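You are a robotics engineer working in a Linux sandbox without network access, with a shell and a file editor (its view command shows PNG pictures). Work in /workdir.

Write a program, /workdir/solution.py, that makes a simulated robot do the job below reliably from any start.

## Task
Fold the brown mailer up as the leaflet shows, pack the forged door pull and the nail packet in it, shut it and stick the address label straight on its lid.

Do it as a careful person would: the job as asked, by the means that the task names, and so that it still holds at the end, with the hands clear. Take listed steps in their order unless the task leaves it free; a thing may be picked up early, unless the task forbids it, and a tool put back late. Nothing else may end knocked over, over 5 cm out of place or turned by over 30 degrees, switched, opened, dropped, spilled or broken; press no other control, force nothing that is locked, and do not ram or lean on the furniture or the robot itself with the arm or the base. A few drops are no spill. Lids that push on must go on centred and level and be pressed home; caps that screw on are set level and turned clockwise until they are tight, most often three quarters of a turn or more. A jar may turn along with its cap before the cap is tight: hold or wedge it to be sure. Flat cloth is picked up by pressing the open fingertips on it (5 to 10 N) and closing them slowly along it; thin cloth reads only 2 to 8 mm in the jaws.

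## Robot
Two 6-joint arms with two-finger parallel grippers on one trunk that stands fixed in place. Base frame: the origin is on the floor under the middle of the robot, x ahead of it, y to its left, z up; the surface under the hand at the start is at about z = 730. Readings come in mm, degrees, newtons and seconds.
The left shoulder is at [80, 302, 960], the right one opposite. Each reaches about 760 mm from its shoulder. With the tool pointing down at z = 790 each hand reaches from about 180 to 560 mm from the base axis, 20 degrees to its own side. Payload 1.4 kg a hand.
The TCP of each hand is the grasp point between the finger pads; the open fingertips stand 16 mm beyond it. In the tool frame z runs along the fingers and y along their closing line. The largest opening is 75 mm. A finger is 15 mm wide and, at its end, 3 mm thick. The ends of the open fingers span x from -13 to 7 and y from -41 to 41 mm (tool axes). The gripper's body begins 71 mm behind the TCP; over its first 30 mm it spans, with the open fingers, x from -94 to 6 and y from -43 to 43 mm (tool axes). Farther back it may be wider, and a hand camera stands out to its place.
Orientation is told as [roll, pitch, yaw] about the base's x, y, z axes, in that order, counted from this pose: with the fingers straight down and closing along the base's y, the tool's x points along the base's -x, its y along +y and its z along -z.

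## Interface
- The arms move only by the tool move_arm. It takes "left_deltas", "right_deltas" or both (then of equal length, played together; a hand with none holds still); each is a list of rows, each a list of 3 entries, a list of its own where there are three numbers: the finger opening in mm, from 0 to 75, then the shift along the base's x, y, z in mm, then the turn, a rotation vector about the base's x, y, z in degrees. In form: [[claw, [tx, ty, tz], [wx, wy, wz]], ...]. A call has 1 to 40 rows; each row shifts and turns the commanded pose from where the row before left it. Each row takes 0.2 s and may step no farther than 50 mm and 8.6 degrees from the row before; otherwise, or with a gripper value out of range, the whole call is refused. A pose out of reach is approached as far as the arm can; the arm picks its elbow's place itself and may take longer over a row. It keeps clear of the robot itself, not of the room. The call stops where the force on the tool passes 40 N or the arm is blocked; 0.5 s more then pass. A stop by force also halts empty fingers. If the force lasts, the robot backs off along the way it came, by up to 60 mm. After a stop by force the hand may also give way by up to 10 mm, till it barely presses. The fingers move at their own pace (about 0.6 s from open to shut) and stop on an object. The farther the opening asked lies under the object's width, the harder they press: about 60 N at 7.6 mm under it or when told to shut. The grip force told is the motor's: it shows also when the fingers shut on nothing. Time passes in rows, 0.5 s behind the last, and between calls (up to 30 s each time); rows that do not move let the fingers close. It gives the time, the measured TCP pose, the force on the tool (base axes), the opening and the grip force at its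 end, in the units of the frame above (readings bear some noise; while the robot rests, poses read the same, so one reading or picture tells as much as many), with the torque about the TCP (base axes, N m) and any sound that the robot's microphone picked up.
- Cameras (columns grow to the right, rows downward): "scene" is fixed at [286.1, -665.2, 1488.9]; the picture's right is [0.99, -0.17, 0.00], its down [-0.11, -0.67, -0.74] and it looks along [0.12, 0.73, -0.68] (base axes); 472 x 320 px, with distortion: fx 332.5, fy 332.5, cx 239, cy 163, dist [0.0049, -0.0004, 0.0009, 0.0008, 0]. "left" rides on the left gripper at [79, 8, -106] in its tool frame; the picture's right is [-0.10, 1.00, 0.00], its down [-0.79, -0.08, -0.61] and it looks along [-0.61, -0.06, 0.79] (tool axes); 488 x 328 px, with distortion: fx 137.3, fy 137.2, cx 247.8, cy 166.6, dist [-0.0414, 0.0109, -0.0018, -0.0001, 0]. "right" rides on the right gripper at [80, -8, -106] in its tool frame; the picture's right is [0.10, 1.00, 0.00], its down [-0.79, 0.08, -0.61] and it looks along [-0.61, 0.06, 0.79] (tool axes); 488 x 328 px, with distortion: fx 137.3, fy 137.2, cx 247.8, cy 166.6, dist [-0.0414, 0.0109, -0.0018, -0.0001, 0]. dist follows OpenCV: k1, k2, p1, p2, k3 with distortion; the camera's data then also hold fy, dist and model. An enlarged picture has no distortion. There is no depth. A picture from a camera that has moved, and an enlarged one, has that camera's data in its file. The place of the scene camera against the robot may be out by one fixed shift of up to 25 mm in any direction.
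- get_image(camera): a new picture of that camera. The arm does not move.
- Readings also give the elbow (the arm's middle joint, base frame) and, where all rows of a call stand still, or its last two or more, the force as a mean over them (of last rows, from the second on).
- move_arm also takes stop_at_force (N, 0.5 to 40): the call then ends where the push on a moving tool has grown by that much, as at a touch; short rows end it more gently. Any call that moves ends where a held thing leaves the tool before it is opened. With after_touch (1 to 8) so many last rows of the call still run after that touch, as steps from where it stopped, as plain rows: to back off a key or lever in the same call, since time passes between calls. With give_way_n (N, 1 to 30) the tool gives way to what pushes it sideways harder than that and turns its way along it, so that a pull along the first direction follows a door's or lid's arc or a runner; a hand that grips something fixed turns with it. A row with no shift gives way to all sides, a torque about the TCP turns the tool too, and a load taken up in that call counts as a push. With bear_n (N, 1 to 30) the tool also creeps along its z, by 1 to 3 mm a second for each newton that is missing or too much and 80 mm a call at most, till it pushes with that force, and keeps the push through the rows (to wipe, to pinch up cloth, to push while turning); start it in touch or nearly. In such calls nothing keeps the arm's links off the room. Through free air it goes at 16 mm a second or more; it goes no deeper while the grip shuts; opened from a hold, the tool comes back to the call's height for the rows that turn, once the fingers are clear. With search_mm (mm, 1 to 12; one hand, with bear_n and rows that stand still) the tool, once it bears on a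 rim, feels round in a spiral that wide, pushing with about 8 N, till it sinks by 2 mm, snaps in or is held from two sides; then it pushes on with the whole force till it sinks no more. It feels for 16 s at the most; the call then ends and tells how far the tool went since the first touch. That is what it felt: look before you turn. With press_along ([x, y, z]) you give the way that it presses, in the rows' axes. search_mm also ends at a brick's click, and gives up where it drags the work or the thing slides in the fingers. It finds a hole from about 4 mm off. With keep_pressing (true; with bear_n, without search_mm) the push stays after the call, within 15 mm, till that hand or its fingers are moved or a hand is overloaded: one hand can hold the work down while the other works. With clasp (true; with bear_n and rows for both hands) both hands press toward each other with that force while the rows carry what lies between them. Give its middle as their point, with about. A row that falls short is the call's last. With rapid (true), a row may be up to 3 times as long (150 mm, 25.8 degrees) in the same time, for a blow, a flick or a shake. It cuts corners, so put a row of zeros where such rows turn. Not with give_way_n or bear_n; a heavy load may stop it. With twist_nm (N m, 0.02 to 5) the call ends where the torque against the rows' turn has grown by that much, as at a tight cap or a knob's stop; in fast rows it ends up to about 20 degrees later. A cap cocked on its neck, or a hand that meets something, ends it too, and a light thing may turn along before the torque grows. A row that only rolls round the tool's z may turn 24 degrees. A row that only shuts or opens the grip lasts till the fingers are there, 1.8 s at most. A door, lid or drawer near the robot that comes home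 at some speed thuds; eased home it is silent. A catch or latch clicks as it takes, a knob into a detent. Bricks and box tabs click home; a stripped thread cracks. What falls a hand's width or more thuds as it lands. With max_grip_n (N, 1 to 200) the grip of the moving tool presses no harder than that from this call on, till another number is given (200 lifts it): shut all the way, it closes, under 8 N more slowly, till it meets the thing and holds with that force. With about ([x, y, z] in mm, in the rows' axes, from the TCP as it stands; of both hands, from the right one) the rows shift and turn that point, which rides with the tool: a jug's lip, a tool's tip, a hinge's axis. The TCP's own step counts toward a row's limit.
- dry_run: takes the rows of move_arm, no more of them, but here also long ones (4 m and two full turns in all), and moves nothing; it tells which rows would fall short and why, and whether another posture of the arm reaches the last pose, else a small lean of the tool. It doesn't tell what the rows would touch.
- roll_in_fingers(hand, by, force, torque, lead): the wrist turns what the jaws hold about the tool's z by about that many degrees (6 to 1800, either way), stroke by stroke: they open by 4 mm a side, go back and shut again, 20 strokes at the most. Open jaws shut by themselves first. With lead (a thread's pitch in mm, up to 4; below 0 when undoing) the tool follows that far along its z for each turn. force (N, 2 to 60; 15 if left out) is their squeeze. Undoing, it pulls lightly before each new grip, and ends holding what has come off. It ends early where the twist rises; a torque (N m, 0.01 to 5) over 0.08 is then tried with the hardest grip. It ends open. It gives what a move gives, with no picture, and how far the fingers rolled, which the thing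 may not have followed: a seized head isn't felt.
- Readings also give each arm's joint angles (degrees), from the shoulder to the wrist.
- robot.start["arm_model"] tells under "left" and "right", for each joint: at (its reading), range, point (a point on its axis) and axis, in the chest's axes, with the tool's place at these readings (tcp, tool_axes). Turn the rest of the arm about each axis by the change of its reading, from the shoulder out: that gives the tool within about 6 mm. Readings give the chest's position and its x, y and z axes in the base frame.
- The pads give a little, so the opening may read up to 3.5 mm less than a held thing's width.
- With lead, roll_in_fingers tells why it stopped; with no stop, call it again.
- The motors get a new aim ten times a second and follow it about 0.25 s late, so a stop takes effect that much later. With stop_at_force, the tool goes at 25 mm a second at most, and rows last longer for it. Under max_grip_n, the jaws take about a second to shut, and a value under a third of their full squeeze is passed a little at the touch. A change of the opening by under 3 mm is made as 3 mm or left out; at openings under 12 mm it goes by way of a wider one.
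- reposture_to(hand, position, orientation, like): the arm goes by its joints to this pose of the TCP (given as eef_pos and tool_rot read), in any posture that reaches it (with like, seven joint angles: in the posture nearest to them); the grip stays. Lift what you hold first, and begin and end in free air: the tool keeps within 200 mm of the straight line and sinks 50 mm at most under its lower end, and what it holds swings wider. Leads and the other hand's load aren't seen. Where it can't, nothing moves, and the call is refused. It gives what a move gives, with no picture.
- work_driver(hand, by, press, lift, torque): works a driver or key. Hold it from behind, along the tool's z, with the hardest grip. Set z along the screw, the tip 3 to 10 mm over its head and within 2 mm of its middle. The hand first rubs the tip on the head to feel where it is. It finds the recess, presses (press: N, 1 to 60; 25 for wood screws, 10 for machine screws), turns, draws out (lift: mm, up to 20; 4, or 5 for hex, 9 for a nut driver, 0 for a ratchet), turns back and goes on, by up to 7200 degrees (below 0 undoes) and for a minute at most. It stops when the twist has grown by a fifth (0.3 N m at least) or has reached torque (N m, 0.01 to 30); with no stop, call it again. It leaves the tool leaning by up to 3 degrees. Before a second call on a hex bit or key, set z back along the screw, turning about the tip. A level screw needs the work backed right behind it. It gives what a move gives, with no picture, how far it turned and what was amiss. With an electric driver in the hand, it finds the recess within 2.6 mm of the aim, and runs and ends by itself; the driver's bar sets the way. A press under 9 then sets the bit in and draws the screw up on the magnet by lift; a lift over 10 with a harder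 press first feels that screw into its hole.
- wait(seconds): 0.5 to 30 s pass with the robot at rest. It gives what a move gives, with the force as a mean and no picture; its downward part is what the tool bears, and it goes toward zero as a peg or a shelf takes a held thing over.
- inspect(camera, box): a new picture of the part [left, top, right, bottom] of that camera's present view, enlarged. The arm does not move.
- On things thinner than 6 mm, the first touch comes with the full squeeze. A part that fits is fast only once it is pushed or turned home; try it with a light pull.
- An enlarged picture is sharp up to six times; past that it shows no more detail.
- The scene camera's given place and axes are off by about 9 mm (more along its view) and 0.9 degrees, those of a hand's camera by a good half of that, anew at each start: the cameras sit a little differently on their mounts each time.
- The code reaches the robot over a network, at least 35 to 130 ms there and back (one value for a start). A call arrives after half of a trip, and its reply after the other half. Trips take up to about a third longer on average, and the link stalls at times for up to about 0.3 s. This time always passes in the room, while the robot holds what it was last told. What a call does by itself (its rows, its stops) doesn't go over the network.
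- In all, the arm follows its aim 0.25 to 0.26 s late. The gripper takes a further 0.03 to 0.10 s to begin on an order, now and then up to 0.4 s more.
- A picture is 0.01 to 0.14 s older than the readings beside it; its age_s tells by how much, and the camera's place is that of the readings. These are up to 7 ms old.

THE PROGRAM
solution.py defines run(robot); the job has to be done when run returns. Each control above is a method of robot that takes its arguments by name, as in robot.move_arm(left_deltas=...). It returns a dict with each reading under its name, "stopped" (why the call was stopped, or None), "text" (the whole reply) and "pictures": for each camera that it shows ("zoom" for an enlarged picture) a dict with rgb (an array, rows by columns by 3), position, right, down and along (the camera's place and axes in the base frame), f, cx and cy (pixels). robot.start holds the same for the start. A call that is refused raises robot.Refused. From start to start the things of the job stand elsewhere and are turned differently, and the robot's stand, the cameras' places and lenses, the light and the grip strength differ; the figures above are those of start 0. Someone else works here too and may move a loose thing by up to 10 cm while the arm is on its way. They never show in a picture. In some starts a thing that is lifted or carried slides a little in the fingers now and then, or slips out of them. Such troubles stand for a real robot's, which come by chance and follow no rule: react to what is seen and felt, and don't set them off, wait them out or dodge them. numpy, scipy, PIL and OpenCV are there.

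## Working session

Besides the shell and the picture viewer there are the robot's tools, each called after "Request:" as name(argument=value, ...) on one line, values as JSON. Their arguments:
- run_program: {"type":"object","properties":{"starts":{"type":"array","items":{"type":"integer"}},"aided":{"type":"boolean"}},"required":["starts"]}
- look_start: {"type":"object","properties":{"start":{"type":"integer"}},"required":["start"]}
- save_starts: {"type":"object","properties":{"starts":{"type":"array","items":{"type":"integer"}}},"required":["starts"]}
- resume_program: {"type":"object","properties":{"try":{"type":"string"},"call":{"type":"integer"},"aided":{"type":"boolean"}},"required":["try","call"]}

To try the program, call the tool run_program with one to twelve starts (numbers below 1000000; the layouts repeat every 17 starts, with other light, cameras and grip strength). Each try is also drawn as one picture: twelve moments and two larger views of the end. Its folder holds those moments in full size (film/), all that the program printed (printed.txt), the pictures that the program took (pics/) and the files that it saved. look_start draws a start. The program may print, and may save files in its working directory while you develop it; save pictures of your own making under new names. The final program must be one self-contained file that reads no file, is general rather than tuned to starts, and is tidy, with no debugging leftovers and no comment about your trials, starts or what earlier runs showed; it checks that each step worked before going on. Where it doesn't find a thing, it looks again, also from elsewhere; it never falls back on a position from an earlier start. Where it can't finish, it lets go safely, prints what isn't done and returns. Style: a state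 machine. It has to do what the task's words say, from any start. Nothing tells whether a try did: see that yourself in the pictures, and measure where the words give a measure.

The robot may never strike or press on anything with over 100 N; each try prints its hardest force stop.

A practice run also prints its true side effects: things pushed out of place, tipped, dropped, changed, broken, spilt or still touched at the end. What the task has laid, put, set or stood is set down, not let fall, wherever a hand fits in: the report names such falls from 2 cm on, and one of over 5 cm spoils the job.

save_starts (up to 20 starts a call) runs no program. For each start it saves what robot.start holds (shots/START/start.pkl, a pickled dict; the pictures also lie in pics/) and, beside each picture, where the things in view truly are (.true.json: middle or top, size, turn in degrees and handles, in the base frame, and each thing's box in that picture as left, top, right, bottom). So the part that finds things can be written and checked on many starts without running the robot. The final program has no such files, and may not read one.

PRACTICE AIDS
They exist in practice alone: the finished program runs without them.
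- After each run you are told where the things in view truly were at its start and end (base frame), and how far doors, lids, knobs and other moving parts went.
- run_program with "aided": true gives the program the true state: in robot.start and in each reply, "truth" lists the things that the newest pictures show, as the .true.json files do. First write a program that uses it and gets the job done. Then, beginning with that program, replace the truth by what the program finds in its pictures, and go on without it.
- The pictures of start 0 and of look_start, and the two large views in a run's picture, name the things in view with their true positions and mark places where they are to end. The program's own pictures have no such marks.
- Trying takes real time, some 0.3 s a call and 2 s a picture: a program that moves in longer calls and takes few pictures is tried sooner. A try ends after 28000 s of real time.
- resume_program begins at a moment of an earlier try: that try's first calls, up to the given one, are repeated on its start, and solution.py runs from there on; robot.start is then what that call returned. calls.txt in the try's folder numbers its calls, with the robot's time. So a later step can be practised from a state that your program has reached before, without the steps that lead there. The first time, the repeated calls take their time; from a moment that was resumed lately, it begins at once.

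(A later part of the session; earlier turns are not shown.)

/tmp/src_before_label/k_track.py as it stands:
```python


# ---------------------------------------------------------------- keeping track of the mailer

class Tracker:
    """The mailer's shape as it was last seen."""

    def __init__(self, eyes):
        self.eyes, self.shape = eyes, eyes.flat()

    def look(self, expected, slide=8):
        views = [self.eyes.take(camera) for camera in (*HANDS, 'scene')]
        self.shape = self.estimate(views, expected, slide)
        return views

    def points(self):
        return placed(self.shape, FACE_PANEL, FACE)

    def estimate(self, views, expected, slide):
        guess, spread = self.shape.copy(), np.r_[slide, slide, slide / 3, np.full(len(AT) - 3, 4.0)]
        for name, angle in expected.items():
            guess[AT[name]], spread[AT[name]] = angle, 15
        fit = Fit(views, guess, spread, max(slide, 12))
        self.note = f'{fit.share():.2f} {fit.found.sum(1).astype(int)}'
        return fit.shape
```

```bash
cd /workdir; cat src/y_job.py
```

```text
# ---------------------------------------------------------------- the job

ATTEMPTS = 5
# The hinges that each state may move; * stands for the side that is worked on.
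IN_PLAY = {'curl_lid': ('lid', 'tuck'), 'front_wall': ('front', 'lid', 'front ear+', 'front ear-'),
           'raise_lid': ('back', 'lid', 'tuck'), 'back_wall': ('front', 'back', 'lid', 'back ear+', 'back ear-'),
           'ears': ('front', 'back', 'front ear*', 'back ear*'),
           'side_wall': ('front', 'back', 'front ear*', 'back ear*', 'outer*', 'top*', 'inner*'),
           'pack': ('lid',), 'wing': ('lid', 'wing*'), 'tuck': ('lid', 'tuck'), 'shut': ('lid', 'tuck')}
CLICKED = {'front': 90.5, 'back': 89.5, 'front ear*': 89.5, 'back ear*': 89.5, 'outer*': 89.5, 'top*': 87, 'inner*': 92}


class Job(Worker):
    """The state machine. Each state looks first, does what is left of its step, checks it and names the next."""

    FIRST = 'survey'
    attempt, pinch = 0, None

    def survey(self):
        rig, eyes, views, scenes = self.rig, self.eyes, [], [self.eyes.take('scene')]
        unseen = grid(np.arange(150, 800, 20), span(600, 20), [0])
        unseen[:, 2] = TABLE + np.maximum(np.where(unseen[:, 1] < -40, 80, 35), 2 * (unseen[:, 0] - 540)).clip(0, 330)
        rig.obstacles = cKDTree(unseen)
        rig.travel('right', aloft('right', *SURVEY[1]))
        for hand in HANDS:
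            for pose in SURVEY:
                rig.travel(hand, aloft(hand, *pose))
                views.append(eyes.take(hand))
            scenes.append(eyes.take('scene'))
        if not eyes.calibrate(views + scenes, 3):
            raise Trouble('the flat blank is not found')
        views = [eyes.locate(view) for view in views]
        places = {name: seek(views, name, *WHOLE_BENCH) for name in (*PACKING, 'label')}
        for name, place in places.items():
            if not place:
                raise Trouble(f'the {name} is not found')
        self.bench, self.tracker = Bench(rig, views, places), Tracker(eyes)
        return 'curl_lid'

    def curl_lid(self):
        """Lifts the lid's edge by friction. The set that this leaves in its fold lets the blank be rocked."""
        rig, (front, back) = self.rig, self.station('walls', 1, -1)
        P, push = self.place(), (21, 27, 16)[self.attempt % 3]
        self.approach({front: lid_root(P, 50), back: lid_edge(P, 0, 12).shifted(50 * UP)})
        P = self.look()
        rig.press({front: lid_root(P, 2)}, 24)
        rig.press({back: lid_edge(P, 0, 7)}, 8)
        against = lid_edge(P, 0, push=push)
        rig.go(back, against._replace(push=against.push + rig.goal[back].push), speed=3)
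        rig.go(back, against, lid_edge(P, 3, push=push), speed=0.8)
        rig.go(back, *[lid_edge(P, angle, push=push) for angle in range(9, 55, 9)], speed=7)
        rig.go(back, lid_edge(P, 52, 30), lid_edge(P, 52, 80), speed=15)
        rig.go(front, lid_root(P, 50))
        self.watch({'lid': 10})
        if self.angle('lid') < 8:
            raise Trouble('the lid has not lifted')
        return 'front_wall'

    def front_wall(self):
        rig, (front, back) = self.rig, hands_of('walls', self.mirror)
        P = self.watch()
        if self.angle('front') < 45:
            self.approach({front: at_front(P, -128, 38), back: poke(P, 170, 80, 10)})
            rig.press({back: poke(P, 170, 2, 10)}, 14)
            rig.go(front, at_front(P, -118, 8), at_front(P, -76, 7), speed=10)
            rig.go(back, poke(P, 170, 50, 10), poke(P, 22, 60, 40, x=BESIDE), speed=20)
            rig.press({back: poke(P, 22, 2, 40, x=BESIDE)}, 22)
            P = self.look({'front': 19, 'back': 6})
            rig.follow(front, [on_wall(P, -1, 30, angle, 55, BESIDE) for angle in (25, 38, 50, 62)], every=1)
        else:
            self.approach({front: at_front(P, -105, 60), back: poke(P, 22, 60, 40, x=BESIDE)})
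            rig.press({back: poke(P, 22, 2, 40, x=BESIDE)}, 22)
            rig.go(front, at_front(P, -100, 20), on_wall(P, -1, 32, self.angle('front') - 15, 50, BESIDE))
        P = self.crease(front, 'front', BESIDE)
        rig.go(front, on_wall(P, -1, 40, 140, 25, BESIDE), on_wall(P, -1, 40, 115, 35, BESIDE), poke(P, -70, 50, -45, x=BESIDE),
               poke(P, -90, 80, -45, x=BESIDE), speed=10)
        rig.go(back, poke(P, 25, 20, 40, x=BESIDE), poke(P, 90, 110, 40, x=BESIDE))
        self.watch({'front': 91, 'front ear+': -39, 'front ear-': -39})
        if self.angle('front') < 15:
            raise Trouble('no finger has got under the front wall', 'curl_lid')
        if self.angle('front') < 84:
            raise Trouble('the front wall does not stay upright')
        return 'raise_lid'

    def crease(self, hand, wall, x):
        """Folds a long wall far over and holds it there, so that it springs back to upright."""
        sense, P = 1 if wall == 'back' else -1, self.place()
        self.rig.follow(hand, [on_wall(P, sense, *step, x) for step in (
            (32, 76, 50), (33, 90, 47), (35, 105, 42), (37, 120, 35), (39, 132, 28), (40, 140, 24))], limit=22, every=1, again=1)
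        P = self.look({wall: 138} if sense < 0 else {wall: 120}, 4 if sense < 0 else 8)
        self.rig.follow(hand, [on_wall(P, sense, 41, angle, 23, x) for angle in (140, 148, 156, 162, 164, 164)],
                        speed=4, limit=25, every=1, pause=1.5, onward=True)
        self.rig.wait(8)
        return P

    def raise_lid(self):
        """Pulls the lid and the back wall up by the tuck flap, which gives the back wall's fold a first set."""
        rig, (front, back) = self.rig, hands_of('walls', self.mirror)
        P = self.watch()
        self.approach({front: poke(P, 5, 80, -20), back: tuck_edge(P, 268, 70, 35, 50)})
        rig.press({front: poke(P, 5, 2, -20)}, 25)
        rig.go(back, tuck_edge(P, 266, 30, 35, 50), tuck_edge(P, 262, 7, 38, 50), tuck_edge(P, 238, 6, 45, 50), speed=10)
        rig.goal[back] = rig.goal[back]._replace(tip=vec(1, 0, 16))
        if not 1 < rig.grip(back, 0) < 6:
            raise Trouble('the tuck flap is not in the jaws')
        length = norm(P.local(rig.tip(back))[1:] - (208, 16))
        rig.go(back, *[lid_raised(P, angle, length, 12) for angle in (12, *range(20, 91, 10))], speed=12)
        rig.wait(3)
        rig.go(back, lid_raised(P, 70, length))
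        rig.grip(back, 50)
        rig.go(back, tuck_edge(P, 150, 200, 25, 50))
        rig.go(front, poke(P, 2, 15, -20), poke(P, -20, 80, -24))
        self.watch({'back': 40, 'lid': 19, 'tuck': 7}, 6)
        if self.angle('back') < 22:
            raise Trouble('the back wall has not risen')
        return 'back_wall'

    def back_wall(self):
        rig, (front, back) = self.rig, hands_of('walls', self.mirror)
        P = self.watch()
        self.approach({front: poke(P, 5, 80, -20), back: poke(P, 215, 70, 50)})
        rig.press({front: poke(P, 5, 2, -20)}, 25)
        rig.go(back, poke(P, 160, 25, 55), poke(P, 100, 14, 55), speed=20)
        rig.follow(back, [on_wall(P, 1, 36, angle, 55) for angle in (40, 55, 70, 85)])
        rig.follow(back, [on_wall(P, 1, 40, *step) for step in ((100, 50), (112, 48), (124, 45), (134, 42))],
                   limit=22, again=1)
        rig.wait(4)
        rig.go(back, *[on_wall(P, 1, 40, *step) for step in ((110, 48), (85, 50), (58, 52))], speed=12)
        rig.go(front, poke(P, 2, 15, -22), poke(P, -22, 75, -28), poke(P, -75, 75, -30), speed=20)
        P = self.look({'back': 66, 'lid': -3})
        rig.go(front, poke(P, -75, 30, -32))
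        rig.press({front: poke(P, -59, 0, -32)}, 18)
        P = self.crease(back, 'back', 0)
        rig.go(back, *[on_wall(P, 1, *step) for step in ((42, 145, 25), (40, 125, 40), (38, 105, 50))],
               poke(P, 80, 35, 50), speed=10)
        rig.move({back: [poke(P, 130, 30, 55), poke(P, 170, 45, 52)],
                  front: [poke(P, -64, 10, -32), poke(P, -90, 50, -30)]}, speed=20)
        self.watch({'back': 90, 'lid': -3, 'back ear+': -23, 'back ear-': -23}, 6)
        if self.angle('back') < 83:
            raise Trouble('the back wall does not stay upright')
        self.mirror = -1
        return 'ears'

    def hold_box(self, hand, z=14, claw=44, push=12):
        """Takes the front wall, sets it upright and holds the box down by it."""
        P = self.place()
        self.take_wall(hand, P, z, claw, wall=self.angle('front'))
        self.rig.go(hand, clamp(P, z, wall=91), clamp(P, z, push=push, wall=91), speed=5, spin=3)
        return self.look({'front': 90})

    def ears(self):
        rig, (work, hold) = self.rig, self.station('side', self.mirror)
        P = self.hold_box(hold)
        for wall, sense in (('front', -1), ('back', 1)):
            stand, start = self.angle(wall), self.angle(wall + ' ear*') - 22
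            if start > 55:
                continue
            ear = lambda angle, radius=38: on_ear(P, wall, stand, angle, radius)
            if sense < 0:
                rig.travel(work, ear(start).shifted(70 * UP))
            else:
                rig.travel(work, by_ear(P, wall, (175, 60, 90)))
                rig.go(work, ear(start + 15, 75).shifted(8 * UP), ear(start, 55))
            rig.go(work, ear(start))
            rig.follow(work, [ear(angle) for angle in [*np.arange(start + 25, 50, 22), 65, 85]], every=3)
            rig.follow(work, [ear(angle) for angle in (100, 115, 130, 145)], again=1)
            rig.wait(9)
            rig.go(work, *[ear(angle) for angle in (120, 100, 75, 55)], by_ear(P, wall, (140, 25 * sense, 25)), speed=12)
            rig.go(work, by_ear(P, wall, (165, 25 * sense, 110)))
            P = self.look({wall + ' ear*': 85})
        self.leave_wall(hold, P, 14, 44)
        self.watch({'back': 87, 'front ear*': 87, 'back ear*': 83})
        if min(self.angle('front ear*'), self.angle('back ear*')) < 70:
            raise Trouble('an ear does not stay in')
        return 'side_wall'

    def side_wall(self):
        rig, (work, hold) = self.rig, self.station('side', self.mirror)
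        P = self.hold_box(hold)
        rig.travel(work, on_side(P, 215, 45, 45, 0, -12))
        rig.go(hold, clamp(P, wall=86, lean=-33).shifted(22 * UP), speed=10)
        rig.go(work, on_side(P, 205, 12, 50, 0, -12), on_side(P, 172, 10, 55, 0, -12), speed=10)
        rig.go(hold, clamp(P, wall=91), clamp(P, push=15, wall=91), speed=6, spin=3)
        P = self.look({'outer*': 13}, 6)
        rig.follow(work, [on_side(P, *arc(88.2, 1, 84, angle, 4), 50) for angle in (20, 35, 50, 65, 78, 90)])

        def over(angle, lean):
            return on_side(P, 86 - 30 * sin(angle) + 4 * cos(angle), 54 + 30 * cos(angle) + 2 * sin(angle), lean, 54)

        rig.go(work, over(0, 45), speed=4)
        rig.follow(work, [over(*step) for step in ((20, 42), (40, 38), (60, 34), (80, 30))])
        rig.follow(work, [over(95, 24), over(110, 18)])
        rig.go(work, on_side(P, 56, 34, 8, 54), on_side(P, 60, 18, 0, 50), speed=4)
        P = self.look({'outer*': 90, 'top*': 98, 'inner*': 42, 'front ear*': 90, 'back ear*': 90})
        clicks = rig.clicks
        rig.go(work, astride_side(P, 11, 32), speed=3)
        rig.go(work, astride_side(P, 10, 22), astride_side(P, 13, 0), astride_side(P, 15, 0), speed=2)
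        rig.wait(8)
        rig.go(work, astride_side(P, 14, 0), speed=1, max_grip_n=8)
        rig.wait(1)
        for z, push in ((11, 10), (8, 15), (6, 18)):
            rig.go(work, astride_side(P, z, 0, push), speed=1)
        rig.go(work, astride_side(P, 7, 0), speed=1, max_grip_n=3)
        rig.wait(1)
        rig.grip(work, 40)
        rig.go(work, astride_side(P, 25, 40), astride_side(P, 68, 40), speed=10, max_grip_n=200)
        rig.go(work, on_side_top(P, 75))
        rig.go(work, on_side_top(P, 61), speed=5)
        rig.go(work, on_side_top(P, 56, 6), on_side_top(P, 55, 14), on_side_top(P, 55, 22), speed=2)
        rig.go(work, on_side_top(P, 80), speed=10)
        self.leave_wall(hold, P, 14, 44)
        if rig.clicks == clicks:
            raise Trouble('the side wall has not clicked home')
        self.tracker.lock(self.sided(CLICKED))
        self.mirror = -self.mirror
        return 'ears' if self.mirror > 0 else 'pack'

    def pack(self):
        name = next(name for name in PACKING if name not in self.packed)
        if self.attempt:
            self.watch()
        else:
            self.station('wing', self.mirror)
        for _ in range(4):
            slot = Place(self.place().world((0, PACKING[name].y, 0)), self.place().yaw)
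            hand = self.transfer(name, lambda: slot)
            place = self.bench.places[name]
            place = self.in_box(place) and self.seek_in_box(hand, name) or place
            if (abs(slot.local(place.origin)[:2]) < PACKING[name].slack).all() and abs(sin(place.yaw - slot.yaw)) < 0.15:
                del self.bench.places[name]
                self.packed.append(name)
                return 'pack' if len(self.packed) < len(PACKING) else 'wing'
        raise Trouble(f'the {name} does not get to its place in the box')

    def wing(self):
        rig, (work, hold) = self.rig, self.station('wing', self.mirror)
        P = self.hold_box(hold, 28, 34, 10)
        lid, wing = self.lid_lean(), self.angle('wing*')
        if wing < 45:
            rig.travel(work, wing_grip(P, lid, wing, 44, 50))
            rig.go(work, wing_grip(P, lid, wing, 44), speed=12)
            if not 1 < rig.grip(work, 0) < 6:
                raise Trouble('the wing is not in the jaws')
            rig.go(work, *[wing_grip(P, -4, angle, 0) for angle in (20, 40, 60, 80, 100, 118)], speed=10)
            rig.wait(5)
            rig.go(work, *[wing_grip(P, -4, angle, 0) for angle in (100, 80, 68)], speed=10)
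            rig.grip(work, 24)
            rig.go(work, wing_grip(P, -4, 68, 24, 36), speed=15)
            P = self.look({'wing*': 65, 'lid': -4})
            lid = self.lid_lean()
            rig.go(work, wing_clip(P, lid, 135, 36, 9))
        else:
            rig.travel(work, wing_clip(P, lid, 135, 36, 9))
        rig.go(work, wing_clip(P, lid, 100, 36, 9), wing_clip(P, lid, 72, 36, 9), speed=8)
        rig.go(work, wing_clip(P, lid, 66, 28, 2), wing_clip(P, lid, 46, 26, 2), speed=5)
        rig.go(work, wing_clip(P, lid, 44, 12, 2), speed=2)
        rig.wait(4)
        rig.go(work, *[wing_clip(P, lid, *step) for step in ((44, 28, 4), (70, 34, 7), (135, 40, 9))], speed=8)
        self.leave_wall(hold, P, 28, 34)
        self.watch({'wing*': 95, 'lid': lid})
        if self.angle('wing*') < 88:
            raise Trouble('a wing does not stay in')
        self.mirror = -self.mirror
        return 'wing' if self.mirror > 0 else 'tuck'

    def tuck(self):
        rig, (work, hold) = self.rig, self.station('tuck', 1, -1)
        P = self.hold_box(hold, 28, 34, 10)
        lid, tuck = self.lid_lean(), self.angle('tuck')
        rig.travel(work, tuck_grip(P, lid, tuck, 44, aside=90))
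        rig.go(work, tuck_grip(P, lid, tuck, 44), speed=12)
        if not 1 < rig.grip(work, 0) < 6:
            raise Trouble('the tuck flap is not in the jaws')
        rig.go(work, *[tuck_grip(P, *step, 0) for step in ((-8, 30), (-12, 60), (-14, 80), (-15, 95))], speed=10)
        rig.wait(6)
        rig.go(work, tuck_grip(P, -12, 75, 0), tuck_grip(P, -10, 55, 0), speed=10)
        rig.grip(work, 24)
        rig.go(work, tuck_grip(P, -10, 55, 24, 60), speed=15)
        self.leave_wall(hold, P, 28, 34)
        self.watch({'tuck': 55, 'lid': -8})
        if self.angle('tuck') < 42:
            raise Trouble('the tuck flap does not stay bent')
        return 'shut'

    def shut(self):
        rig, (work, hold) = self.rig, self.station('shut', 1, -1)
        P, lid, tuck = self.place(), self.lid_lean(), self.angle('tuck')
        self.approach({work: on_tuck(P, lid, tuck, 25, 25)})
        rig.go(work, on_tuck(P, lid, tuck, 4, 25), speed=8)
        rig.follow(work, [on_tuck(P, *step, 4) for step in ((5, 57), (18, 59), (30, 61), (40, 64))], speed=10)
        rig.follow(work, [on_tuck(P, 48, 68, 3), on_tuck(P, 52, 74, 3)])
        P = self.look({'lid': 52, 'tuck': 72})
        rig.travel(hold, backstop(P, 90, 45))
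        rig.press({hold: backstop(P, 67, 0)}, 18)
        rig.follow(work, [on_tuck(P, *step) for step in ((55, 84), (57, 94), (58, 102))], speed=5, again=1)
        P = self.look({'lid': 61, 'tuck': 86})
        rig.follow(work, [on_tuck(P, 59, 106), on_tuck(P, 60, 114)], speed=5, limit=30, again=2)
        P = self.look({'lid': 63, 'tuck': 99})
        bias = rig.goal[work].p - on_tuck(P, 60, 114).p
        rig.go(work, *[on_tuck(P, *step).shifted(bias) for step in ((65, 114), (70, 112), (74, 110))], speed=3)
        rig.go(work, *[on_lid(P, *step) for step in ((76, 3), (82, 5), (90, 6), (90, 14))], speed=3)
        rig.go(hold, backstop(P, 75, 10), backstop(P, 90, 50), speed=20)
        rig.wait(8)
        rig.go(work, on_lid(P, 70), on_lid(P, 70).shifted(30 * UP))
        self.tracker.shape = self.tracker.guess({'tuck': 89, 'wing+': 96, 'wing-': 96})
        self.watch({'lid': 90})
        if self.angle('lid') < 85:
            raise Trouble('the lid does not stay shut')
        return 'take_label'

    def take_label(self):
        rig, merits = self.rig, self.bench.labelling(self.tracker.shape[None, :3])
        self.pinch = pinch = max(merits, key=merits.get)
        hand, last = pinch.hand, self.bench.places['label']
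        log('pinch', pinch, merits[pinch])
        self.retire(OTHER[hand])
        edge = last.world(grid((-70, 70), (-40, 70), [75]))
        found = seek(self.views_of(hand, edge.mean(0), 230, (170, 130), edge), 'label', last.xy, (140, 140))
        if not found:
            raise Trouble('the label is not found on its feeder')
        L = Place(found.xy, found.yaw, -SIDE[hand])
        log('label', L.xy, L.yaw)
        rig.travel(hand, label_pinch(L, pinch, 36, 95, 26))
        rig.follow(hand, [label_pinch(L, pinch, out, 74, 26) for out in (32, 26, 0)], every=1, again=1)
        peek(self, 'in', L.world((0, 0, 75)))
        rig.grip(hand, 0)
        peek(self, 'grip', L.world((0, 0, 75)))
        rig.go(hand, label_pinch(L, pinch, 4, 85), label_pinch(L, pinch, 8, 105), speed=3)
        rig.go(hand, label_pinch(L, pinch, 8, 105).shifted(40 * UP), speed=8)
        peek(self, 'off', L.world((0, -30, 75)))
        P = Place(ZERO, 0, L.mirror)
        held = label_lay(P, pinch, 48)
        rig.cargo[hand] = (P.world(hanging(grid(span(37, 9), span(22, 11), [0]), 48)) - held.tcp()) @ held.R
        return 'stick_label'

    def label_on_feeder(self):
        last, hand = self.bench.places['label'], OTHER[self.pinch.hand]
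        views = self.views_of(hand, last.origin + 75 * UP, 260, (150,))
        xs, ys = (at + span(70, 1) for at in last.xy)
        return find(views, 'stuck label', xs, ys, last.yaw + span(20, 2), 75)[1] > THINGS['stuck label'].least

    def label_over(self, hand, P, name, heights):
        """Sees the label on or over the lid; `heights` gives its height at points in the box's frame."""
        view = self.eyes.take(hand, P.world(grid((-90, 90), (-56, 56), (LID, LID + 45))))
        xs, ys = (at + span(75, 1) for at in P.xy)
        floor = heights(P.local(plane(xs, ys, 0)))[..., 2]
        place, score = find([view], name, xs, ys, P.yaw + span(24, 1), floor)
        log('seen', name, P.local(place.origin), wrap(place.yaw - P.yaw), round(score, 2))
        peek(self, 'seen', P.world((0, 0, LID)))
        return place if score > THINGS[name].least else None

    def stick_label(self):
        rig, pinch = self.rig, self.pinch
        work, helper = pinch.hand, OTHER[pinch.hand]
        self.mirror = -SIDE[work]
        P = aim = self.place()
        rig.travel(work, label_lay(P, pinch, 70, back=20))
        rig.go(work, label_lay(P, pinch, 52), speed=8)
        self.face(helper, P.world((-15, 0, LID + 20)), 210, azimuth(-P.axes[:, 0]), 76)
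        for _ in range(4):
            seen = self.label_over(helper, P, 'held label', lambda points: hanging(points, 52))
            if not seen:
                break
            shift, twist = P.world((0, 1, 0))[:2] - seen.xy, wrap(P.yaw - seen.yaw)
            if norm(shift) < 2 and abs(twist) < 1.5:
                break
            aim = Place(aim.xy + shift, aim.yaw + twist, self.mirror)
            rig.go(work, label_lay(aim, pinch, 52), speed=5)
        if not seen and self.label_on_feeder():
            rig.cargo[work] = NOTHING
            raise Trouble('the label has stayed on its feeder', 'take_label')
        rig.go(work, *[label_lay(aim, pinch, height, back=back) for height, back in ((30, 0), (18, 3), (6, 5))], speed=3)
        rig.cargo[work] = NOTHING
        peek(self, 'down', P.world((0, 0, LID)))
        rig.travel(helper, dab(P, -28, 40))
        self.rub(helper, P, (-28, -4))
        rig.go(work, label_lay(aim, pinch, 10, 10, 5), speed=2)
        rig.go(work, *[label_lay(aim, pinch, 10, 10, 5, out) for out in (15, 45)], speed=3)
        rig.go(work, label_lay(aim, pinch, 45, 10, 5, 60), speed=15)
        peek(self, 'out', P.world((0, 0, LID)))
        return 'smooth_label'

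    def rub(self, hand, P, xs):
        """Presses on the lid at one x after another, and stays down at the last."""
        for x in xs:
            here = P.local(self.rig.tip(hand))[0]
            self.rig.go(hand, dab(P, here, 13), dab(P, x, 13), speed=8)
            self.rig.go(hand, dab(P, x, 3), dab(P, x, 2, 8), speed=4)

    def smooth_label(self):
        rig, helper, P = self.rig, OTHER[self.pinch.hand], self.place()
        self.rub(helper, P, (12, 26, 38, -16, -38))
        rig.go(helper, dab(P, -38, 45), speed=12)
        self.retire(self.pinch.hand)
        self.face(helper, P.world((0, 0, LID)), 230, azimuth(-P.axes[:, 0]), 70)
        seen = self.label_over(helper, P, 'stuck label', lambda points: 0 * points + LID)
        if not seen or norm(seen.xy - P.xy) > 12 or abs(wrap(seen.yaw - P.yaw)) > 6:
            print('the label is not stuck straight in the middle of the lid')
        return 'done'

    def step(self, state):
        """Runs a state; after a trouble it lets go, looks afresh and names the same state again."""
        if self.tracker:
            self.tracker.in_play = [self.hinge(name) for name in IN_PLAY.get(state, ())]
        try:
            following = getattr(self, state)()
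        except (Trouble, self.rig.robot.Refused) as trouble:
            log('TROUBLE', state, trouble)
            print(f'{state}: {trouble.args[0]}')
            self.attempt += 1
            if self.attempt >= ATTEMPTS:
                raise
            self.unsure = True
            self.let_go()
            return trouble.args[1] if isinstance(trouble, Trouble) and trouble.args[1:] else state
        self.attempt = 0
        return following
```

```bash
cd /workdir; cat src/x_hands.py
```

```text
# ---------------------------------------------------------------- what all steps share

# Where a hand looks from at first: x, y (toward its own side), height, lean ahead and aside, and camera side.
SURVEY = [(330, 170, 290, -20, 0, 180), (400, 330, 290, -15, 0, 100), (360, 300, 160, -35, 45, -135),
          (360, 240, 130, -10, 30, -90), (380, 60, 160, -20, 50, -120), (280, -40, 240, -40, 20, -165),
          (420, -40, 130, -50, -20, -165), (380, 80, 130, -5, -15, 120), (440, 20, 160, -15, 50, 30),
          (260, 100, 160, 25, 55, 135), (330, 480, 220, -10, 0, 120)]
REST = (340, 520, 230, -10, 15, 120)
# Small panels far from the middle, by which the flat blank is dragged.
DRAG_POINTS = np.r_[both((110, 80), (110, -80), (170, 0), (98, 168), (30, 232), (50, -80)), [(0, -78)]]
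# For each thing to pack: its y in the box and how far off it may lie along x and y, the fingertips' height on it,
# its width in the jaws and how much wider they open, whether it is round there, and the tilt that keeps the hand
# off the lid.
Packing = namedtuple('Packing', 'y slack height width spare round dodge')
PACKING = {'packet': Packing(19, (30, 8), 4, 35.7, 24, False, -14), 'pull': Packing(-22, (6, 9), 6, 9.3, 44, True, 0)}


def aloft(hand, x, y, z, ahead, aside, cam):
    return Place(ZERO, 0).goal((x, SIDE[hand] * y, z), (ahead, SIDE[hand] * aside), SIDE[hand] * cam, 75)


class Worker:
    """Looks, lets go, and moves the mailer and the loose things about. `mirror` tells the side that is worked on."""

    def __init__(self, robot):
        self.rig = Rig(robot)
        self.eyes = Eyes(self.rig)
        self.bench = self.tracker = None
        self.mirror, self.packed, self.unsure = 1, [], False
        self.posts = {hand: (None, ZERO) for hand in HANDS}

    def hinge(self, name):
        return name.replace('*', '+' if self.mirror > 0 else '-')

    def angle(self, name):
        return self.tracker.shape[AT[self.hinge(name)]]

    def lid_lean(self):
        return self.angle('back') + self.angle('lid') - 90

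    def place(self):
        return Place(self.tracker.shape, self.tracker.shape[2], self.mirror)

    def sided(self, angles):
        return {self.hinge(name): angle for name, angle in dict(angles).items()}

    def look(self, expected=(), slide=4, clear=False):
        """Sees how the mailer stands. `expected` names the hinges that have moved, with their likely angles."""
        self.tracker.look(self.sided(expected), slide, clear)
        self.map_obstacles()
        return self.place()

    def map_obstacles(self, without=None):
        self.rig.obstacles = cKDTree(np.r_[self.bench.points(without), self.tracker.points()])

    def watch(self, expected=(), slide=4):
        """Takes both hands back to where they see the whole mailer, and looks."""
        self.tracker.shape = self.tracker.guess(self.sided(expected))
        self.map_obstacles()
        points = self.tracker.points()
        middle = (points.min(0) + points.max(0)) / 2
        far = 215 + 0.55 * norm(points - middle).max()
        for hand in sorted(HANDS, key=lambda h: SIDE[h] * self.rig.tip(h)[1]):
            goal, target = self.posts[hand]
            if goal is not self.rig.goal[hand] or norm(target - middle) > 25:
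                self.face(hand, middle, far, 115 * SIDE[hand])
                self.posts[hand] = self.rig.goal[hand], middle
        if self.unsure:
            expected, slide, self.unsure = {name: self.angle(name) for name in self.tracker.in_play}, 10, False
        return self.look(expected, slide, clear=True)

    def face(self, hand, *sight):
        """Takes an idle hand to where it sees a point."""
        try:
            self.rig.travel(hand, self.eyes.vantage(hand, *sight))
        except Trouble:
            self.retire(OTHER[hand])
            self.rig.travel(hand, self.eyes.vantage(hand, *sight))

    def let_go(self):
        """Opens the hands that carry nothing a little, and draws those that are near something back the way they point."""
        rig = self.rig
        for hand in sorted([h for h in HANDS if not len(rig.cargo[h])], key=lambda h: rig.goal[h].push.any()):
            p, R = rig.pose(hand)
            here = Goal(p, R, min(75, rig.width(hand) + 18 * (rig.width(hand) > 1)), ZERO, ZERO)
            rig.go(hand, here, here, max_grip_n=200)
            if rig.gaps(hand, rig.joints(hand)[None], here.claw)[0, 1:4].min() < 0:
                rig.go(hand, here.shifted(-45 * R[:, 2] + 15 * UP), speed=12)

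    def station(self, stage, *mirrors):
        """Brings the mailer to a place that suits a stage; gives the hand that works and the other."""
        for attempt in range(12):
            self.watch(slide=10 if attempt else 4)
            shape = self.tracker.shape
            options = [(mirror, *self.bench.stations(stage, mirror, shape)) for mirror in mirrors]
            self.mirror, places, merit, blocked = max(options, key=lambda option: option[2].max())
            mirrors = [self.mirror]
            best = merit.argmax() if merit[0] < merit.max() - 2 - 0.3 * attempt else 0
            legs, in_way = self.bench.way(shape, places[best]) if best else ([places[:1]], [])
            in_way += [name for name in blocked if blocked[name][best]]
            if in_way:
                swept = carried(np.concatenate(legs), rim_of(shape)).reshape(-1, 3)
                self.transfer(in_way[0], lambda: self.bench.parking(in_way[0], swept))
            elif best:
                path = legs[0] if norm((legs[0][-1] - legs[0][0]) / (12, 12, 3)) > 1 else legs[1]
                (self.carry if self.angle('front') > 45 else self.drag)(path)
            else:
                return hands_of(stage, self.mirror)
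        raise Trouble('the mailer does not get to its place')

    def drag(self, path):
        """Slides the flat blank along as much of a path as two fingertips can take it."""
        rig = self.rig
        points = carried(path, np.c_[DRAG_POINTS, np.full(len(DRAG_POINTS), TABLE + 2)])
        things, axes, leeway, balls = cKDTree(self.bench.points()), {}, {}, {}
        for hand, arm in rig.arms.items():
            axes[hand] = Rz(azimuth(arm.shoulder - points)) @ Place(ZERO, 0).goal(ZERO, lean=(4, 0)).R
            leeway[hand], balls[hand] = posture(arm, points - axes[hand] @ vec(1, 0, 16), axes[hand], 0)
            leeway[hand] = np.min([leeway[hand] - 5, clearance(things, balls[hand], RADII) - 6,
                                   points[..., 0] - self.bench.edge - 5], 0)
        spread = norm(DRAG_POINTS[:, None] - DRAG_POINTS)
        worst = np.minimum.accumulate(np.minimum(np.minimum(leeway['left'][:, :, None], leeway['right'][:, None]),
                                                 apart(balls['left'][:, :, None], balls['right'][:, None]) - 14))
        count = (worst > 0).sum(0) * (spread > 150)
        pair = np.unravel_index((count + worst[-1].clip(0, 10) / 20 + spread.clip(0, 270) / 300).argmax(), count.shape)
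        if count[pair] < 2:
            raise Trouble('no hold on the blank')
        ways = {h: [Goal(p, R, 0, vec(1, 0, 16), ZERO) for p, R in zip(points[:count[pair], k], axes[h][:, k])]
                for h, k in zip(HANDS, pair)}
        self.approach({h: way[0].shifted(50 * UP) for h, way in ways.items()})
        rig.press({h: way[0] for h, way in ways.items()}, 17)
        rig.move({h: [b._replace(push=10 * unit(b.p - a.p) + rig.goal[h].push) for a, b in zip(way, way[1:])]
                  for h, way in ways.items()}, speed=10)
        rig.move({h: [way[-1].shifted(z * UP) for z in (6, 50)] for h, way in ways.items()})
        self.tracker.shape[:3] = path[0] + 0.88 * (path[count[pair] - 1] - path[0])

    def carry(self, path):
        """Takes the box by its front wall along as much of a path as one hand can."""
        rig, things = self.rig, cKDTree(self.bench.points())
        z, claw = (28, 34) if self.packed else (14, 44)
        grips = [dict(x=x, lean=lean, cam=cam, wall=self.angle('front'))
                 for x in (0, -30, 30) for lean in (10, -10, 25, -25) for cam in (0, 180)]
        origin, choices = Place(ZERO, 0), []
        for hand, arm in rig.arms.items():
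            low, high = ([posture(arm, *poses_at(path, [clamp(origin, height, **grip) for grip in grips]))
                          for height in (z, 85)])
            leeway = np.minimum(low[0], clearance(things, low[1], RADII) - 8)
            worst = np.minimum(np.minimum.accumulate(leeway), np.minimum(high[0], high[0][0]))
            choices += [(k + min(worst[k, g], 12) / 13 - g / 300, hand, grips[g], k) for k, g in np.argwhere(worst > 2)]
        _, hand, grip, last = max(choices, key=lambda choice: choice[0], default=(0, None, None, 0))
        if not last:
            raise Trouble('no hold on the box')
        places = [Place(place, place[2]) for place in path[:last + 1]]
        self.retire(OTHER[hand])
        self.take_wall(hand, places[0], z, claw, **grip)
        rig.go(hand, *[clamp(P, z, **grip).shifted(3 * UP) for P in places], clamp(places[-1], z, **grip),
               speed=15, spin=5)
        self.tracker.shape[:3] = path[last]
        self.leave_wall(hand, places[-1], z, claw, **grip)

    def approach(self, goals):
        """Takes one idle hand or both to their goals. The other hand makes room if need be."""
        def room(hand):
            end = self.rig.arms[hand].reading(goals[hand])
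            return self.rig.gaps(hand, end[None], goals[hand].claw)[0, -1]

        for hand in sorted(goals, key=room, reverse=True):
            if room(hand) < 0 and self.rig.goal[OTHER[hand]] is not goals.get(OTHER[hand]):
                self.retire(OTHER[hand])
            self.rig.travel(hand, goals[hand])

    def retire(self, hand):
        self.rig.travel(hand, aloft(hand, *REST))

    def take_wall(self, hand, P, z, claw, **grip):
        self.approach({hand: clamp(P, 85, claw, **grip)})
        self.rig.go(hand, clamp(P, 62, claw, **grip))
        self.rig.go(hand, clamp(P, z, claw, **grip), speed=12)
        if not 1 < self.rig.grip(hand, 0) < 6:
            raise Trouble('the front wall is not in the jaws')

    def leave_wall(self, hand, P, z, claw, **grip):
        self.rig.go(hand, clamp(P, z, **grip), speed=5)
        self.rig.grip(hand, claw - 4)
        self.rig.go(hand, clamp(P, 85, claw - 4, **grip))

    def views_of(self, hand, target, far, sides, points=None, high=68):
        """Pictures of a point from these azimuths, counted toward the hand's own side, with the mailer masked."""
        views = []
        for side in sides:
            self.face(hand, target, far, side * SIDE[hand], high)
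            views.append(self.glance(hand, points))
        return views

    def glance(self, hand, points=None):
        view, mailer = self.eyes.take(hand, points), self.tracker.points()
        view.hide(np.r_[[ZERO], mailer[mailer[:, 2] > TABLE + 8]])
        return view

    def in_box(self, place):
        return self.angle('outer*') > 45 and (abs(self.place().local(place.origin)[:2]) < (85, 54)).all()

    def seek_in_box(self, hand, name):
        P = self.place()
        front, floor = SIDE[hand] * (P.yaw - 90), P.world(grid((-95, 95), (-65, 65), [0]))
        views = self.views_of(hand, P.origin, 240, (front - 30, front + 30), floor, 80)
        xs, ys = (at + span(105, 1.5) for at in P.xy)
        inside = (abs(P.local(plane(xs, ys, 0))[..., :2]) < (62, 42)).all(-1)
        place, score = find(views, 'boxed ' + name, xs, ys, np.arange(0, 180, 2.5), CARD, inside)
        log('boxed', name, P.local(place.origin), wrap(2 * (place.yaw - P.yaw)) / 2, round(score, 2), Place(SPY.truth['brown mailer']['centre'], SPY.truth['brown mailer']['yaw']).local(SPY.truth[{'pull': 'forged door pull', 'packet': 'nail packet'}[name]]['centre']))
        return place if score > THINGS[name].least else None

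    def spot(self, name):
        """Finds a loose thing from close by: where it was last seen, in the box, or where a look all round shows it."""
        for where in ('near', 'box', 'all round', 'near'):
            last, place = self.bench.places[name], None
            hand = 'left' if last.xy[1] > -20 else 'right'
            if where == 'all round':
                place = seek([view for h in HANDS for y in (100, 350) for view in self.views_of(
                    h, vec(440, SIDE[h] * y, TABLE), 320, (160, 100))], name, *WHOLE_BENCH)
            elif self.in_box(last) or where == 'box' and self.angle('outer*') > 45:
                place = self.seek_in_box(hand, name)
            elif where == 'near':
                place = seek(self.views_of(hand, last.origin + 15 * UP, 200, (150, 100)), name, last.xy, (150, 150))
            if place:
                self.bench.places[name] = place
                self.map_obstacles()
                if where != 'all round':
                    return hand, place
        raise Trouble(f'the {name} is not found')

    def grasp(self, hand, name, start, target):
        """The best way to take a thing at one place and set it down at another, as a function for the goals at
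        each; or None. Only outside the box may the hand tilt across the thing."""
        packing, boxed = PACKING[name], (self.in_box(start), self.in_box(target))

        def ends(flip, cam, lean, tilt):
            def at(place, tilt, height):
                height += packing.width / 2 * sin(abs(tilt))
                return lambda z, claw=0: place.goal((0, 0, height + z), (lean, tilt), cam, claw)

            side = -1 if flip else 1
            return (at(Place(start.xy, start.yaw + flip), tilt + packing.dodge * boxed[0] * side * facing, packing.height + CARD * boxed[0]),
                    at(target, tilt * packing.round + packing.dodge * boxed[1], packing.height + CARD * boxed[1]))

        facing = np.sign(cos(start.yaw - self.place().yaw))
        options = grid((0, 180), (0, 180), span(40, 10), [0] if any(boxed) else span(36 if packing.round else 12, 12))
        goals = [end(z) for option in options for end in ends(*option) for z in (0, 72)]
        leeway, balls = posture(self.rig.arms[hand], *poses_at(ZERO[None], goals), packing.width + 22)
        body, radii = balls[..., 10:, :], RADII[10:]
        room = np.min([leeway, clearance(self.rig.obstacles, body, radii) + 2, (body[..., 2] - radii).min(-1) - TABLE - 30],
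                      0).reshape(-1, 4).min(1)
        best = (room.clip(None, 12) - abs(options[:, 2:]).sum(1) / 10).argmax()
        log('grasp', options[best], room[best])
        return ends(*options[best]) if room[best] > 0 else None

    def transfer(self, name, where):
        """Picks a loose thing up and sets it down at the place that `where` gives. If no grip serves both places,
        it is only brought nearer. Gives the hand that did it."""
        rig, width = self.rig, PACKING[name].width
        hand, found = self.spot(name)
        self.retire(OTHER[hand])
        self.map_obstacles(without=name)
        target = where()
        ends = self.grasp(hand, name, found, target)
        if not ends:
            target = self.bench.parking(name, self.tracker.points())
            ends = self.grasp(hand, name, found, target)
        if not ends:
            raise Trouble(f'the {name} is out of reach')
        pick, lay = ends
        claw = width + (20 if self.in_box(found) else PACKING[name].spare)
        rig.travel(hand, pick(72, 75))
        again = seek([self.glance(hand)], name, found.xy, (110, 110))
        if again and norm(again.xy - found.xy) > 12 and not self.in_box(found):
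            self.bench.places[name] = again
            raise Trouble(f'the {name} has been moved')
        rig.go(hand, pick(58, claw), pick(32, claw), speed=15)
        rig.go(hand, pick(0, claw), speed=10)
        if abs(rig.grip(hand, 0) - width) > 4:
            raise Trouble(f'the {name} is not in the jaws')
        rig.cargo[hand] = (outline_of(name, found)[::4] - pick(0).tcp()) @ pick(0).R
        try:
            rig.go(hand, pick(72), speed=15)
            rig.travel(hand, lay(72))
            rig.go(hand, lay(10), speed=10)
            self.set_down(hand, name, lay)
        except Trouble:
            self.bench.places[name] = Place(rig.tip(hand), found.yaw)
            if abs(rig.width(hand) - width) < 4:
                rig.go(hand, rig.goal[hand]._replace(p=rig.tip(hand) * [1, 1, 0] + pick(72).p * UP), speed=12)
                rig.travel(hand, pick(72))
                rig.go(hand, pick(10), speed=10)
                self.set_down(hand, name, pick)
            rig.cargo[hand] = NOTHING
            raise
        return hand

    def set_down(self, hand, name, goal):
        rig, width = self.rig, PACKING[name].width
        rig.go(hand, goal(-1.5), speed=3)
        if abs(rig.width(hand) - width) > 4:
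            raise Trouble(f'the {name} has slipped out of the jaws')
        rig.cargo[hand] = NOTHING
        self.bench.places[name] = Place(goal(0).p, azimuth(np.cross(goal(0).R[:, 1], UP)))
        rig.grip(hand, width + 13)
        rig.go(hand, goal(75, width + 13), speed=15)
```

```bash
cd /workdir; cat src/c_rig.py; cat src/k_track.py
```

```text
# ---------------------------------------------------------------- moving

class Rig:
    """Both arms, moved by goals. `obstacles` holds the points that free moves keep clear of, and `cargo` those
    of what a hand carries, in its tool's frame."""

    def __init__(self, robot):
        self.robot, self.state = robot, robot.start
        self.arms = {h: Arm(robot.start, h) for h in HANDS}
        self.command, self.aim, self.slack, self.droop = {}, {}, {}, dict.fromkeys(HANDS, np.zeros(6))
        for hand in HANDS:
            self.relax(hand)
        self.claw = {h: float(np.clip(round(self.width(h)), 0, 75)) for h in HANDS}
        self.goal = {h: Goal(*self.pose(h), self.claw[h], ZERO, ZERO) for h in HANDS}
        self.obstacles = cKDTree([ZERO])
        self.cargo = dict.fromkeys(HANDS, NOTHING)
        self.bias = {h: ZERO for h in HANDS}
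        self.clicks = 0

    def read(self, hand):
        angles = Rotation.from_euler('xyz', self.state[hand + '_tool_rot'], degrees=True)
        return vec(*self.state[hand + '_eef_pos']), angles.as_matrix() @ DOWN

    def joints(self, hand):
        return self.arms[hand].solve(*self.read(hand))[0]

    def pose(self, hand, load=ZERO):
        arm = self.arms[hand]
        return arm.truly(self.joints(hand), arm.errors, load)

    def tip(self, hand):
        p, R = self.pose(hand)
        return p + R @ self.goal[hand].tip

    def force(self, hand):
        return vec(*self.state[hand + '_wrist_force'])

    def width(self, hand):
        return self.state[hand + '_gripper_width']

    def balls(self, hand):
        arm = self.arms[hand]
        return arm.cover(arm.bent(self.joints(hand), arm.errors), self.width(hand))

    def call(self, control, **arguments):
        """Gives the reason if the call has been cut short."""
        self.state = getattr(self.robot, control)(**arguments)
        self.clicks += 'click' in self.state.get('heard', '')
        return self.state['stopped'] or next((key for key in self.state if 'out of reach' in key), None)

    def relax(self, hand):
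        """Goes on from where the arm is, as the robot does after a stop."""
        self.command[hand], self.aim[hand], self.slack[hand] = self.read(hand), self.joints(hand), np.zeros(6)

    def lead(self, hand, q):
        """The pose to command so that the joints come to rest at these angles, in spite of friction and droop."""
        self.slack[hand] = np.clip(self.slack[hand] + (q - self.aim[hand]) / LAG, -1, 1)
        self.aim[hand] = q
        return self.arms[hand].forward(q + LAG * self.slack[hand] - self.droop[hand])[:2]

    def play(self, paths, speed, spin, **options):
        """Plays a list of (joint angles, opening) for each hand named."""
        paths = {h: [(*self.lead(h, q), claw) for q, claw in path] for h, path in paths.items()}
        now, rows, poses = dict(self.command), {h: [] for h in paths}, {h: [] for h in paths}
        for i in range(max(map(len, paths.values()))):
            ends = {h: path[min(i, len(path) - 1)] for h, path in paths.items()}
            steps = {h: (p - now[h][0], turn_of(R @ now[h][1].T)) for h, (p, R, _) in ends.items()}
            count = int(max(max(norm(d) / speed, norm(w) / spin) for d, w in steps.values())) + 1
            for h, (d, w) in steps.items():
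                rows[h] += [[float(ends[h][2]), (d / count).tolist(), (w / count).tolist()]] * count
                poses[h] += [(now[h][0] + d * t, turn(w * t) @ now[h][1]) for t in np.arange(1, count + 1) / count]
                now[h] = ends[h][:2]
        for first in range(0, len(next(iter(rows.values()))), 40):
            part = slice(first, first + 40)
            stop = self.call('move_arm', **{h + '_deltas': rows[h][part] for h in paths}, **options)
            for h in paths:
                self.command[h], self.claw[h] = poses[h][part][-1], rows[h][part][-1][0]
            if stop:
                for h in paths:
                    self.relax(h)
                raise Trouble(stop)

    def move(self, paths, speed=30, spin=7, **options):
        """Plays a list of goals for each hand named; speed and spin are mm and degrees a row."""
        readings = {h: [(self.arms[h].reading(g), g.claw) for g in path] for h, path in paths.items()}
        self.goal.update({h: path[-1] for h, path in paths.items()})
        self.play(readings, speed, spin, **options)

    def go(self, hand, *goals, **options):
        self.move({hand: list(goals)}, **options)

    def gaps(self, hand, q, claw):
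        """What is left beyond the margins to the joints' limits, the things, the table, the trunk and the other arm."""
        arm, other = self.arms[hand], OTHER[hand]
        read, true = arm.cover(q, claw), arm.cover(arm.bent(q, arm.errors), claw)
        near = np.minimum(norm(true[:, :, None] - self.balls(other)),
                          norm(read[:, :, None] - self.arms[other].cover(self.joints(other), self.width(other))))
        gaps = [self.obstacles.query(true, distance_upper_bound=120)[0].clip(0, 120) - 20, true[..., 2] - TABLE - 20,
                in_bounds(read) - 12, norm((read - arm.shoulder)[..., :2]) - 70,
                (near - RADII).min(-1) - 15]
        p, R = arm.truly(q, arm.errors)
        cargo = p[:, None] + np.r_[[ZERO], self.cargo[hand]] @ inverse(R)
        load = np.minimum(self.obstacles.query(cargo, distance_upper_bound=120)[0], cargo[..., 2] - TABLE).min(-1)
        return np.stack([arm.room(q) - 6, load - 15, *[(gap - RADII).min(-1) for gap in gaps]], -1)

    def route(self, hand, start, end, claw):
        """Joint angles between which straight moves are free. Margins are let off near a tight start or end."""
        ends = np.stack([start, end])
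        least = self.gaps(hand, ends, claw) - 1.5

        def clear(q):
            away = norm(q[:, None] - ends)[..., None]
            return (self.gaps(hand, q, claw) >= np.minimum(0, (least + 0.4 * away).min(1))).all(-1)

        def free(a, b):
            return all(clear(np.linspace(a, b, int(abs(b - a).max() / step) + 2)).all() for step in (12, 1.5))

        if free(start, end):
            return [start, end]
        chance = np.random.default_rng(0)
        for spread in (1, 2):
            along = chance.uniform(-0.3, 1.3, (500, 1)).clip(0, 1)
            vias = start + along * (end - start) + spread * chance.random((500, 1)) * chance.normal(0, 20, (500, 6))
            vias = vias[clear(vias)]
            reached = [], []
            for via in vias[np.argsort(norm(vias - start) + norm(vias - end))]:
                first, last = free(start, via), free(via, end)
                if first and last:
                    return [start, via, end]
                if first or last:
                    for other in sorted(reached[int(first)], key=lambda q: norm(q - via))[:2]:
                        if free(via, other):
                            return [start, via, other, end] if first else [start, other, via, end]
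                    reached[int(last)].append(via)
        raise Trouble(f'no free way for the {hand} hand')

    def travel(self, hand, goal):
        """Goes to a goal by a way that keeps clear of everything."""
        arm = self.arms[hand]
        end = arm.reading(goal)
        if arm.room(end) < 0:
            raise Trouble(f'a pose is out of the {hand} hand\'s reach')
        claw = max(goal.claw, self.width(hand))
        if self.gaps(hand, end[None], claw)[0, -1] < -30:
            raise Trouble(f'the {OTHER[hand]} arm is in the way')
        corners = self.route(hand, self.joints(hand), end, claw)
        path = []
        for a, b in zip(corners, corners[1:]):
            q = np.linspace(a, b, 120)
            p, R = arm.forward(q)[:2]
            rows = np.maximum(norm(np.diff(p, axis=0)) / 40, norm(turn_of(R[1:] @ inverse(R[:-1]))) / 7).cumsum()
            marks = np.searchsorted(rows, np.linspace(0, rows[-1], int(rows[-1]) + 2)[1:] - 1e-9) + 1
            path += [(q[k], goal.claw) for k in [*marks, marks[-1]]]
        self.goal[hand] = goal
        self.play({hand: path + path[-1:] * 2}, 49, 8.5)
        self.droop[hand] = self.droop[hand] + self.joints(hand) - end
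        if abs(self.droop[hand]).max() > MOST_DROOP:
            self.droop[hand] = np.zeros(6)
            self.command[hand] = arm.forward(self.joints(hand) + LAG * self.slack[hand])[:2]

    def follow(self, hand, path, speed=6, limit=18, every=2, again=0, pause=0, onward=False):
        """Plays a path against a load: after every few goals, the aim is moved by what the tip still lacks.
        A path that goes onward from the last one keeps what that had gathered."""
        bias = self.bias[hand] if onward else ZERO
        for first in [*range(0, len(path), every), *[len(path)] * again]:
            part = path[first:first + every] or path[-1:]
            self.go(hand, *[goal.shifted(bias) for goal in part], speed=speed)
            if pause:
                self.wait(pause)
            self.bias[hand] = bias
            bias = bias + 0.75 * (part[-1].p - self.tip(hand))
            bias = bias * min(1, limit / max(norm(bias), 1e-6))

    def press(self, goals, force):
        """Sets hands down at their goals till they bear on what is there with about this force."""
        self.move({h: [goal.shifted(9 * UP)] for h, goal in goals.items()}, speed=15)
        free, push = {h: np.clip(self.force(h)[2], -3, 4) for h in goals}, dict.fromkeys(goals, 0.4 * force)
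        while max(push.values()) < force + 36:
            self.move({h: [goal._replace(push=-push[h] * UP)] for h, goal in goals.items()}, speed=4)
            lack = {h: force + free[h] - self.force(h)[2] for h in goals}
            if max(lack.values()) < 2.5:
                return
            push = {h: push[h] + 0.75 * lack[h] for h in goals}
        raise Trouble('no surface under the fingers')

    def grip(self, hand, claw):
        self.goal[hand] = self.goal[hand]._replace(claw=claw)
        self.claw[hand] = claw
        if self.call('move_arm', **{hand + '_deltas': [[float(claw), [0, 0, 0], [0, 0, 0]]] * 2}):
            self.relax(hand)
        return self.width(hand)

    def wait(self, seconds):
        self.call('wait', seconds=seconds)


# ---------------------------------------------------------------- keeping track of the mailer

# For each kind of hinge: the angles that it can stand at, in steps that move its far edge by a few millimetres.
SWING = {'front': (0, 165, 6), 'back': (0, 165, 2.5), 'lid': (-40, 95, 2.5), 'tuck': (-30, 125, 7),
         'front ear': (-80, 150, 7), 'back ear': (-80, 150, 7), 'wing': (-20, 170, 7), 'outer': (0, 95, 4),
         'top': (0, 105, 6), 'inner': (0, 110, 7)}
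GOOD_SHARE = 0.6


def support(views, nudges, shape):
    """How well pictures bear a shape out: the edges found, less those missed, less card that is not there."""
    total, face = 0, placed(shape, FACE_PANEL[::2], FACE[::2])
    for view, nudge in zip(views, nudges):
        pairs = match(view, shape, nudge, 4)
        if pairs:
            total += ((pairs.merit - 0.35) * np.where(pairs.edges.backed, 0.5, 1)).sum()
        card, light, depth = (sample(image, view.pixels(face, nudge)) for image in (view.card, view.light, view.depth))
        total -= 2 * (0.4 - card)[(card < 0.4) & (light > view.gloom) & (depth > norm(face - view.position))].sum()
    return total


def sought(views, shape, moves, width):
    """The shape, shifted and turned by that one of these moves which suits the pictures best."""
    return shape + np.r_[moves[search(views, shape, moves, width).argmax()], np.zeros(len(shape) - 3)]


class Tracker:
    """The mailer's shape as it was last seen. `locked` names the hinges that can no longer move, and `in_play`
    those that the work in hand may move."""

    def __init__(self, eyes):
        self.eyes, self.shape, self.locked, self.in_play = eyes, eyes.flat(), set(), []

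    def points(self):
        return placed(self.shape, FACE_PANEL, FACE)

    def guess(self, angles):
        shape = self.shape.copy()
        shape[[AT[name] for name in angles]] = list(angles.values())
        return shape

    def lock(self, angles):
        self.shape = self.guess(angles)
        self.locked.update(angles)

    def look(self, expected, slide, clear):
        """Fits the shape to new pictures. Only with a clear view are hinges swung through all their angles.
        If little is found, the mailer is sought in a wide circle."""
        guess = self.guess(expected)
        points = placed(np.stack([self.shape, guess]), RIM_PANEL, RIM).reshape(-1, 3)
        fit = self.estimate([self.eyes.take(camera, points) for camera in self.eyes.cameras], guess, expected, slide, clear)
        if fit.share() < 0.3:
            views = [self.eyes.take(camera) for camera in self.eyes.cameras]
            guess = sought(views, guess, grid(span(140, 10), span(140, 10), span(42, 6)), 9)
            fit = max(fit, self.estimate(views, guess, expected, 10, clear), key=Fit.share)
        if fit.share() < 0.25:
            raise Trouble('the mailer is not seen')
        self.shape = fit.shape

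    def estimate(self, views, guess, moved, slide, clear):
        """The best of a fit from the guess and, if that is poor, of one from a place nearby and one with more hinges free."""
        fit = self.refine(views, guess, moved, slide, clear)
        if clear and fit.share() < GOOD_SHARE:
            nearby = sought(views, guess, grid(span(36, 4), span(36, 4), span(12, 3)), 5)
            fit = max(fit, self.refine(views, nearby, moved, 4, clear), key=Fit.share)
        if clear and fit.share() < GOOD_SHARE:
            fit = max(fit, self.refine(views, fit.shape, self.in_play, 4, clear), key=Fit.share)
        return fit

    def refine(self, views, guess, moved, slide, swing):
        spread = vec(slide, slide, slide / 3, *[0 if name in self.locked else 8 if name in moved else 2 for name in NAMES[1:]])
        fit = Fit(views, guess, spread, 5 + 1.5 * slide)
        shape = fit.shape.copy()
        for name in [name for name in NAMES[1:] if swing and name in moved and name not in self.locked]:
            angles = np.r_[shape[AT[name]], np.arange(*SWING[name.rstrip('+-')])]
            trials = shape + np.outer(angles - angles[0], np.eye(len(AT))[AT[name]])
            surprise = np.minimum(((angles - guess[AT[name]]) / 15) ** 2, 7)
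            shape = trials[(vec(*[support(views, fit.nudges, trial) for trial in trials]) - surprise).argmax()]
        changed = abs(shape - fit.shape) > 0
        return Fit(views, np.where(changed, shape, guess), spread, 7, shape) if changed.any() else fit
```

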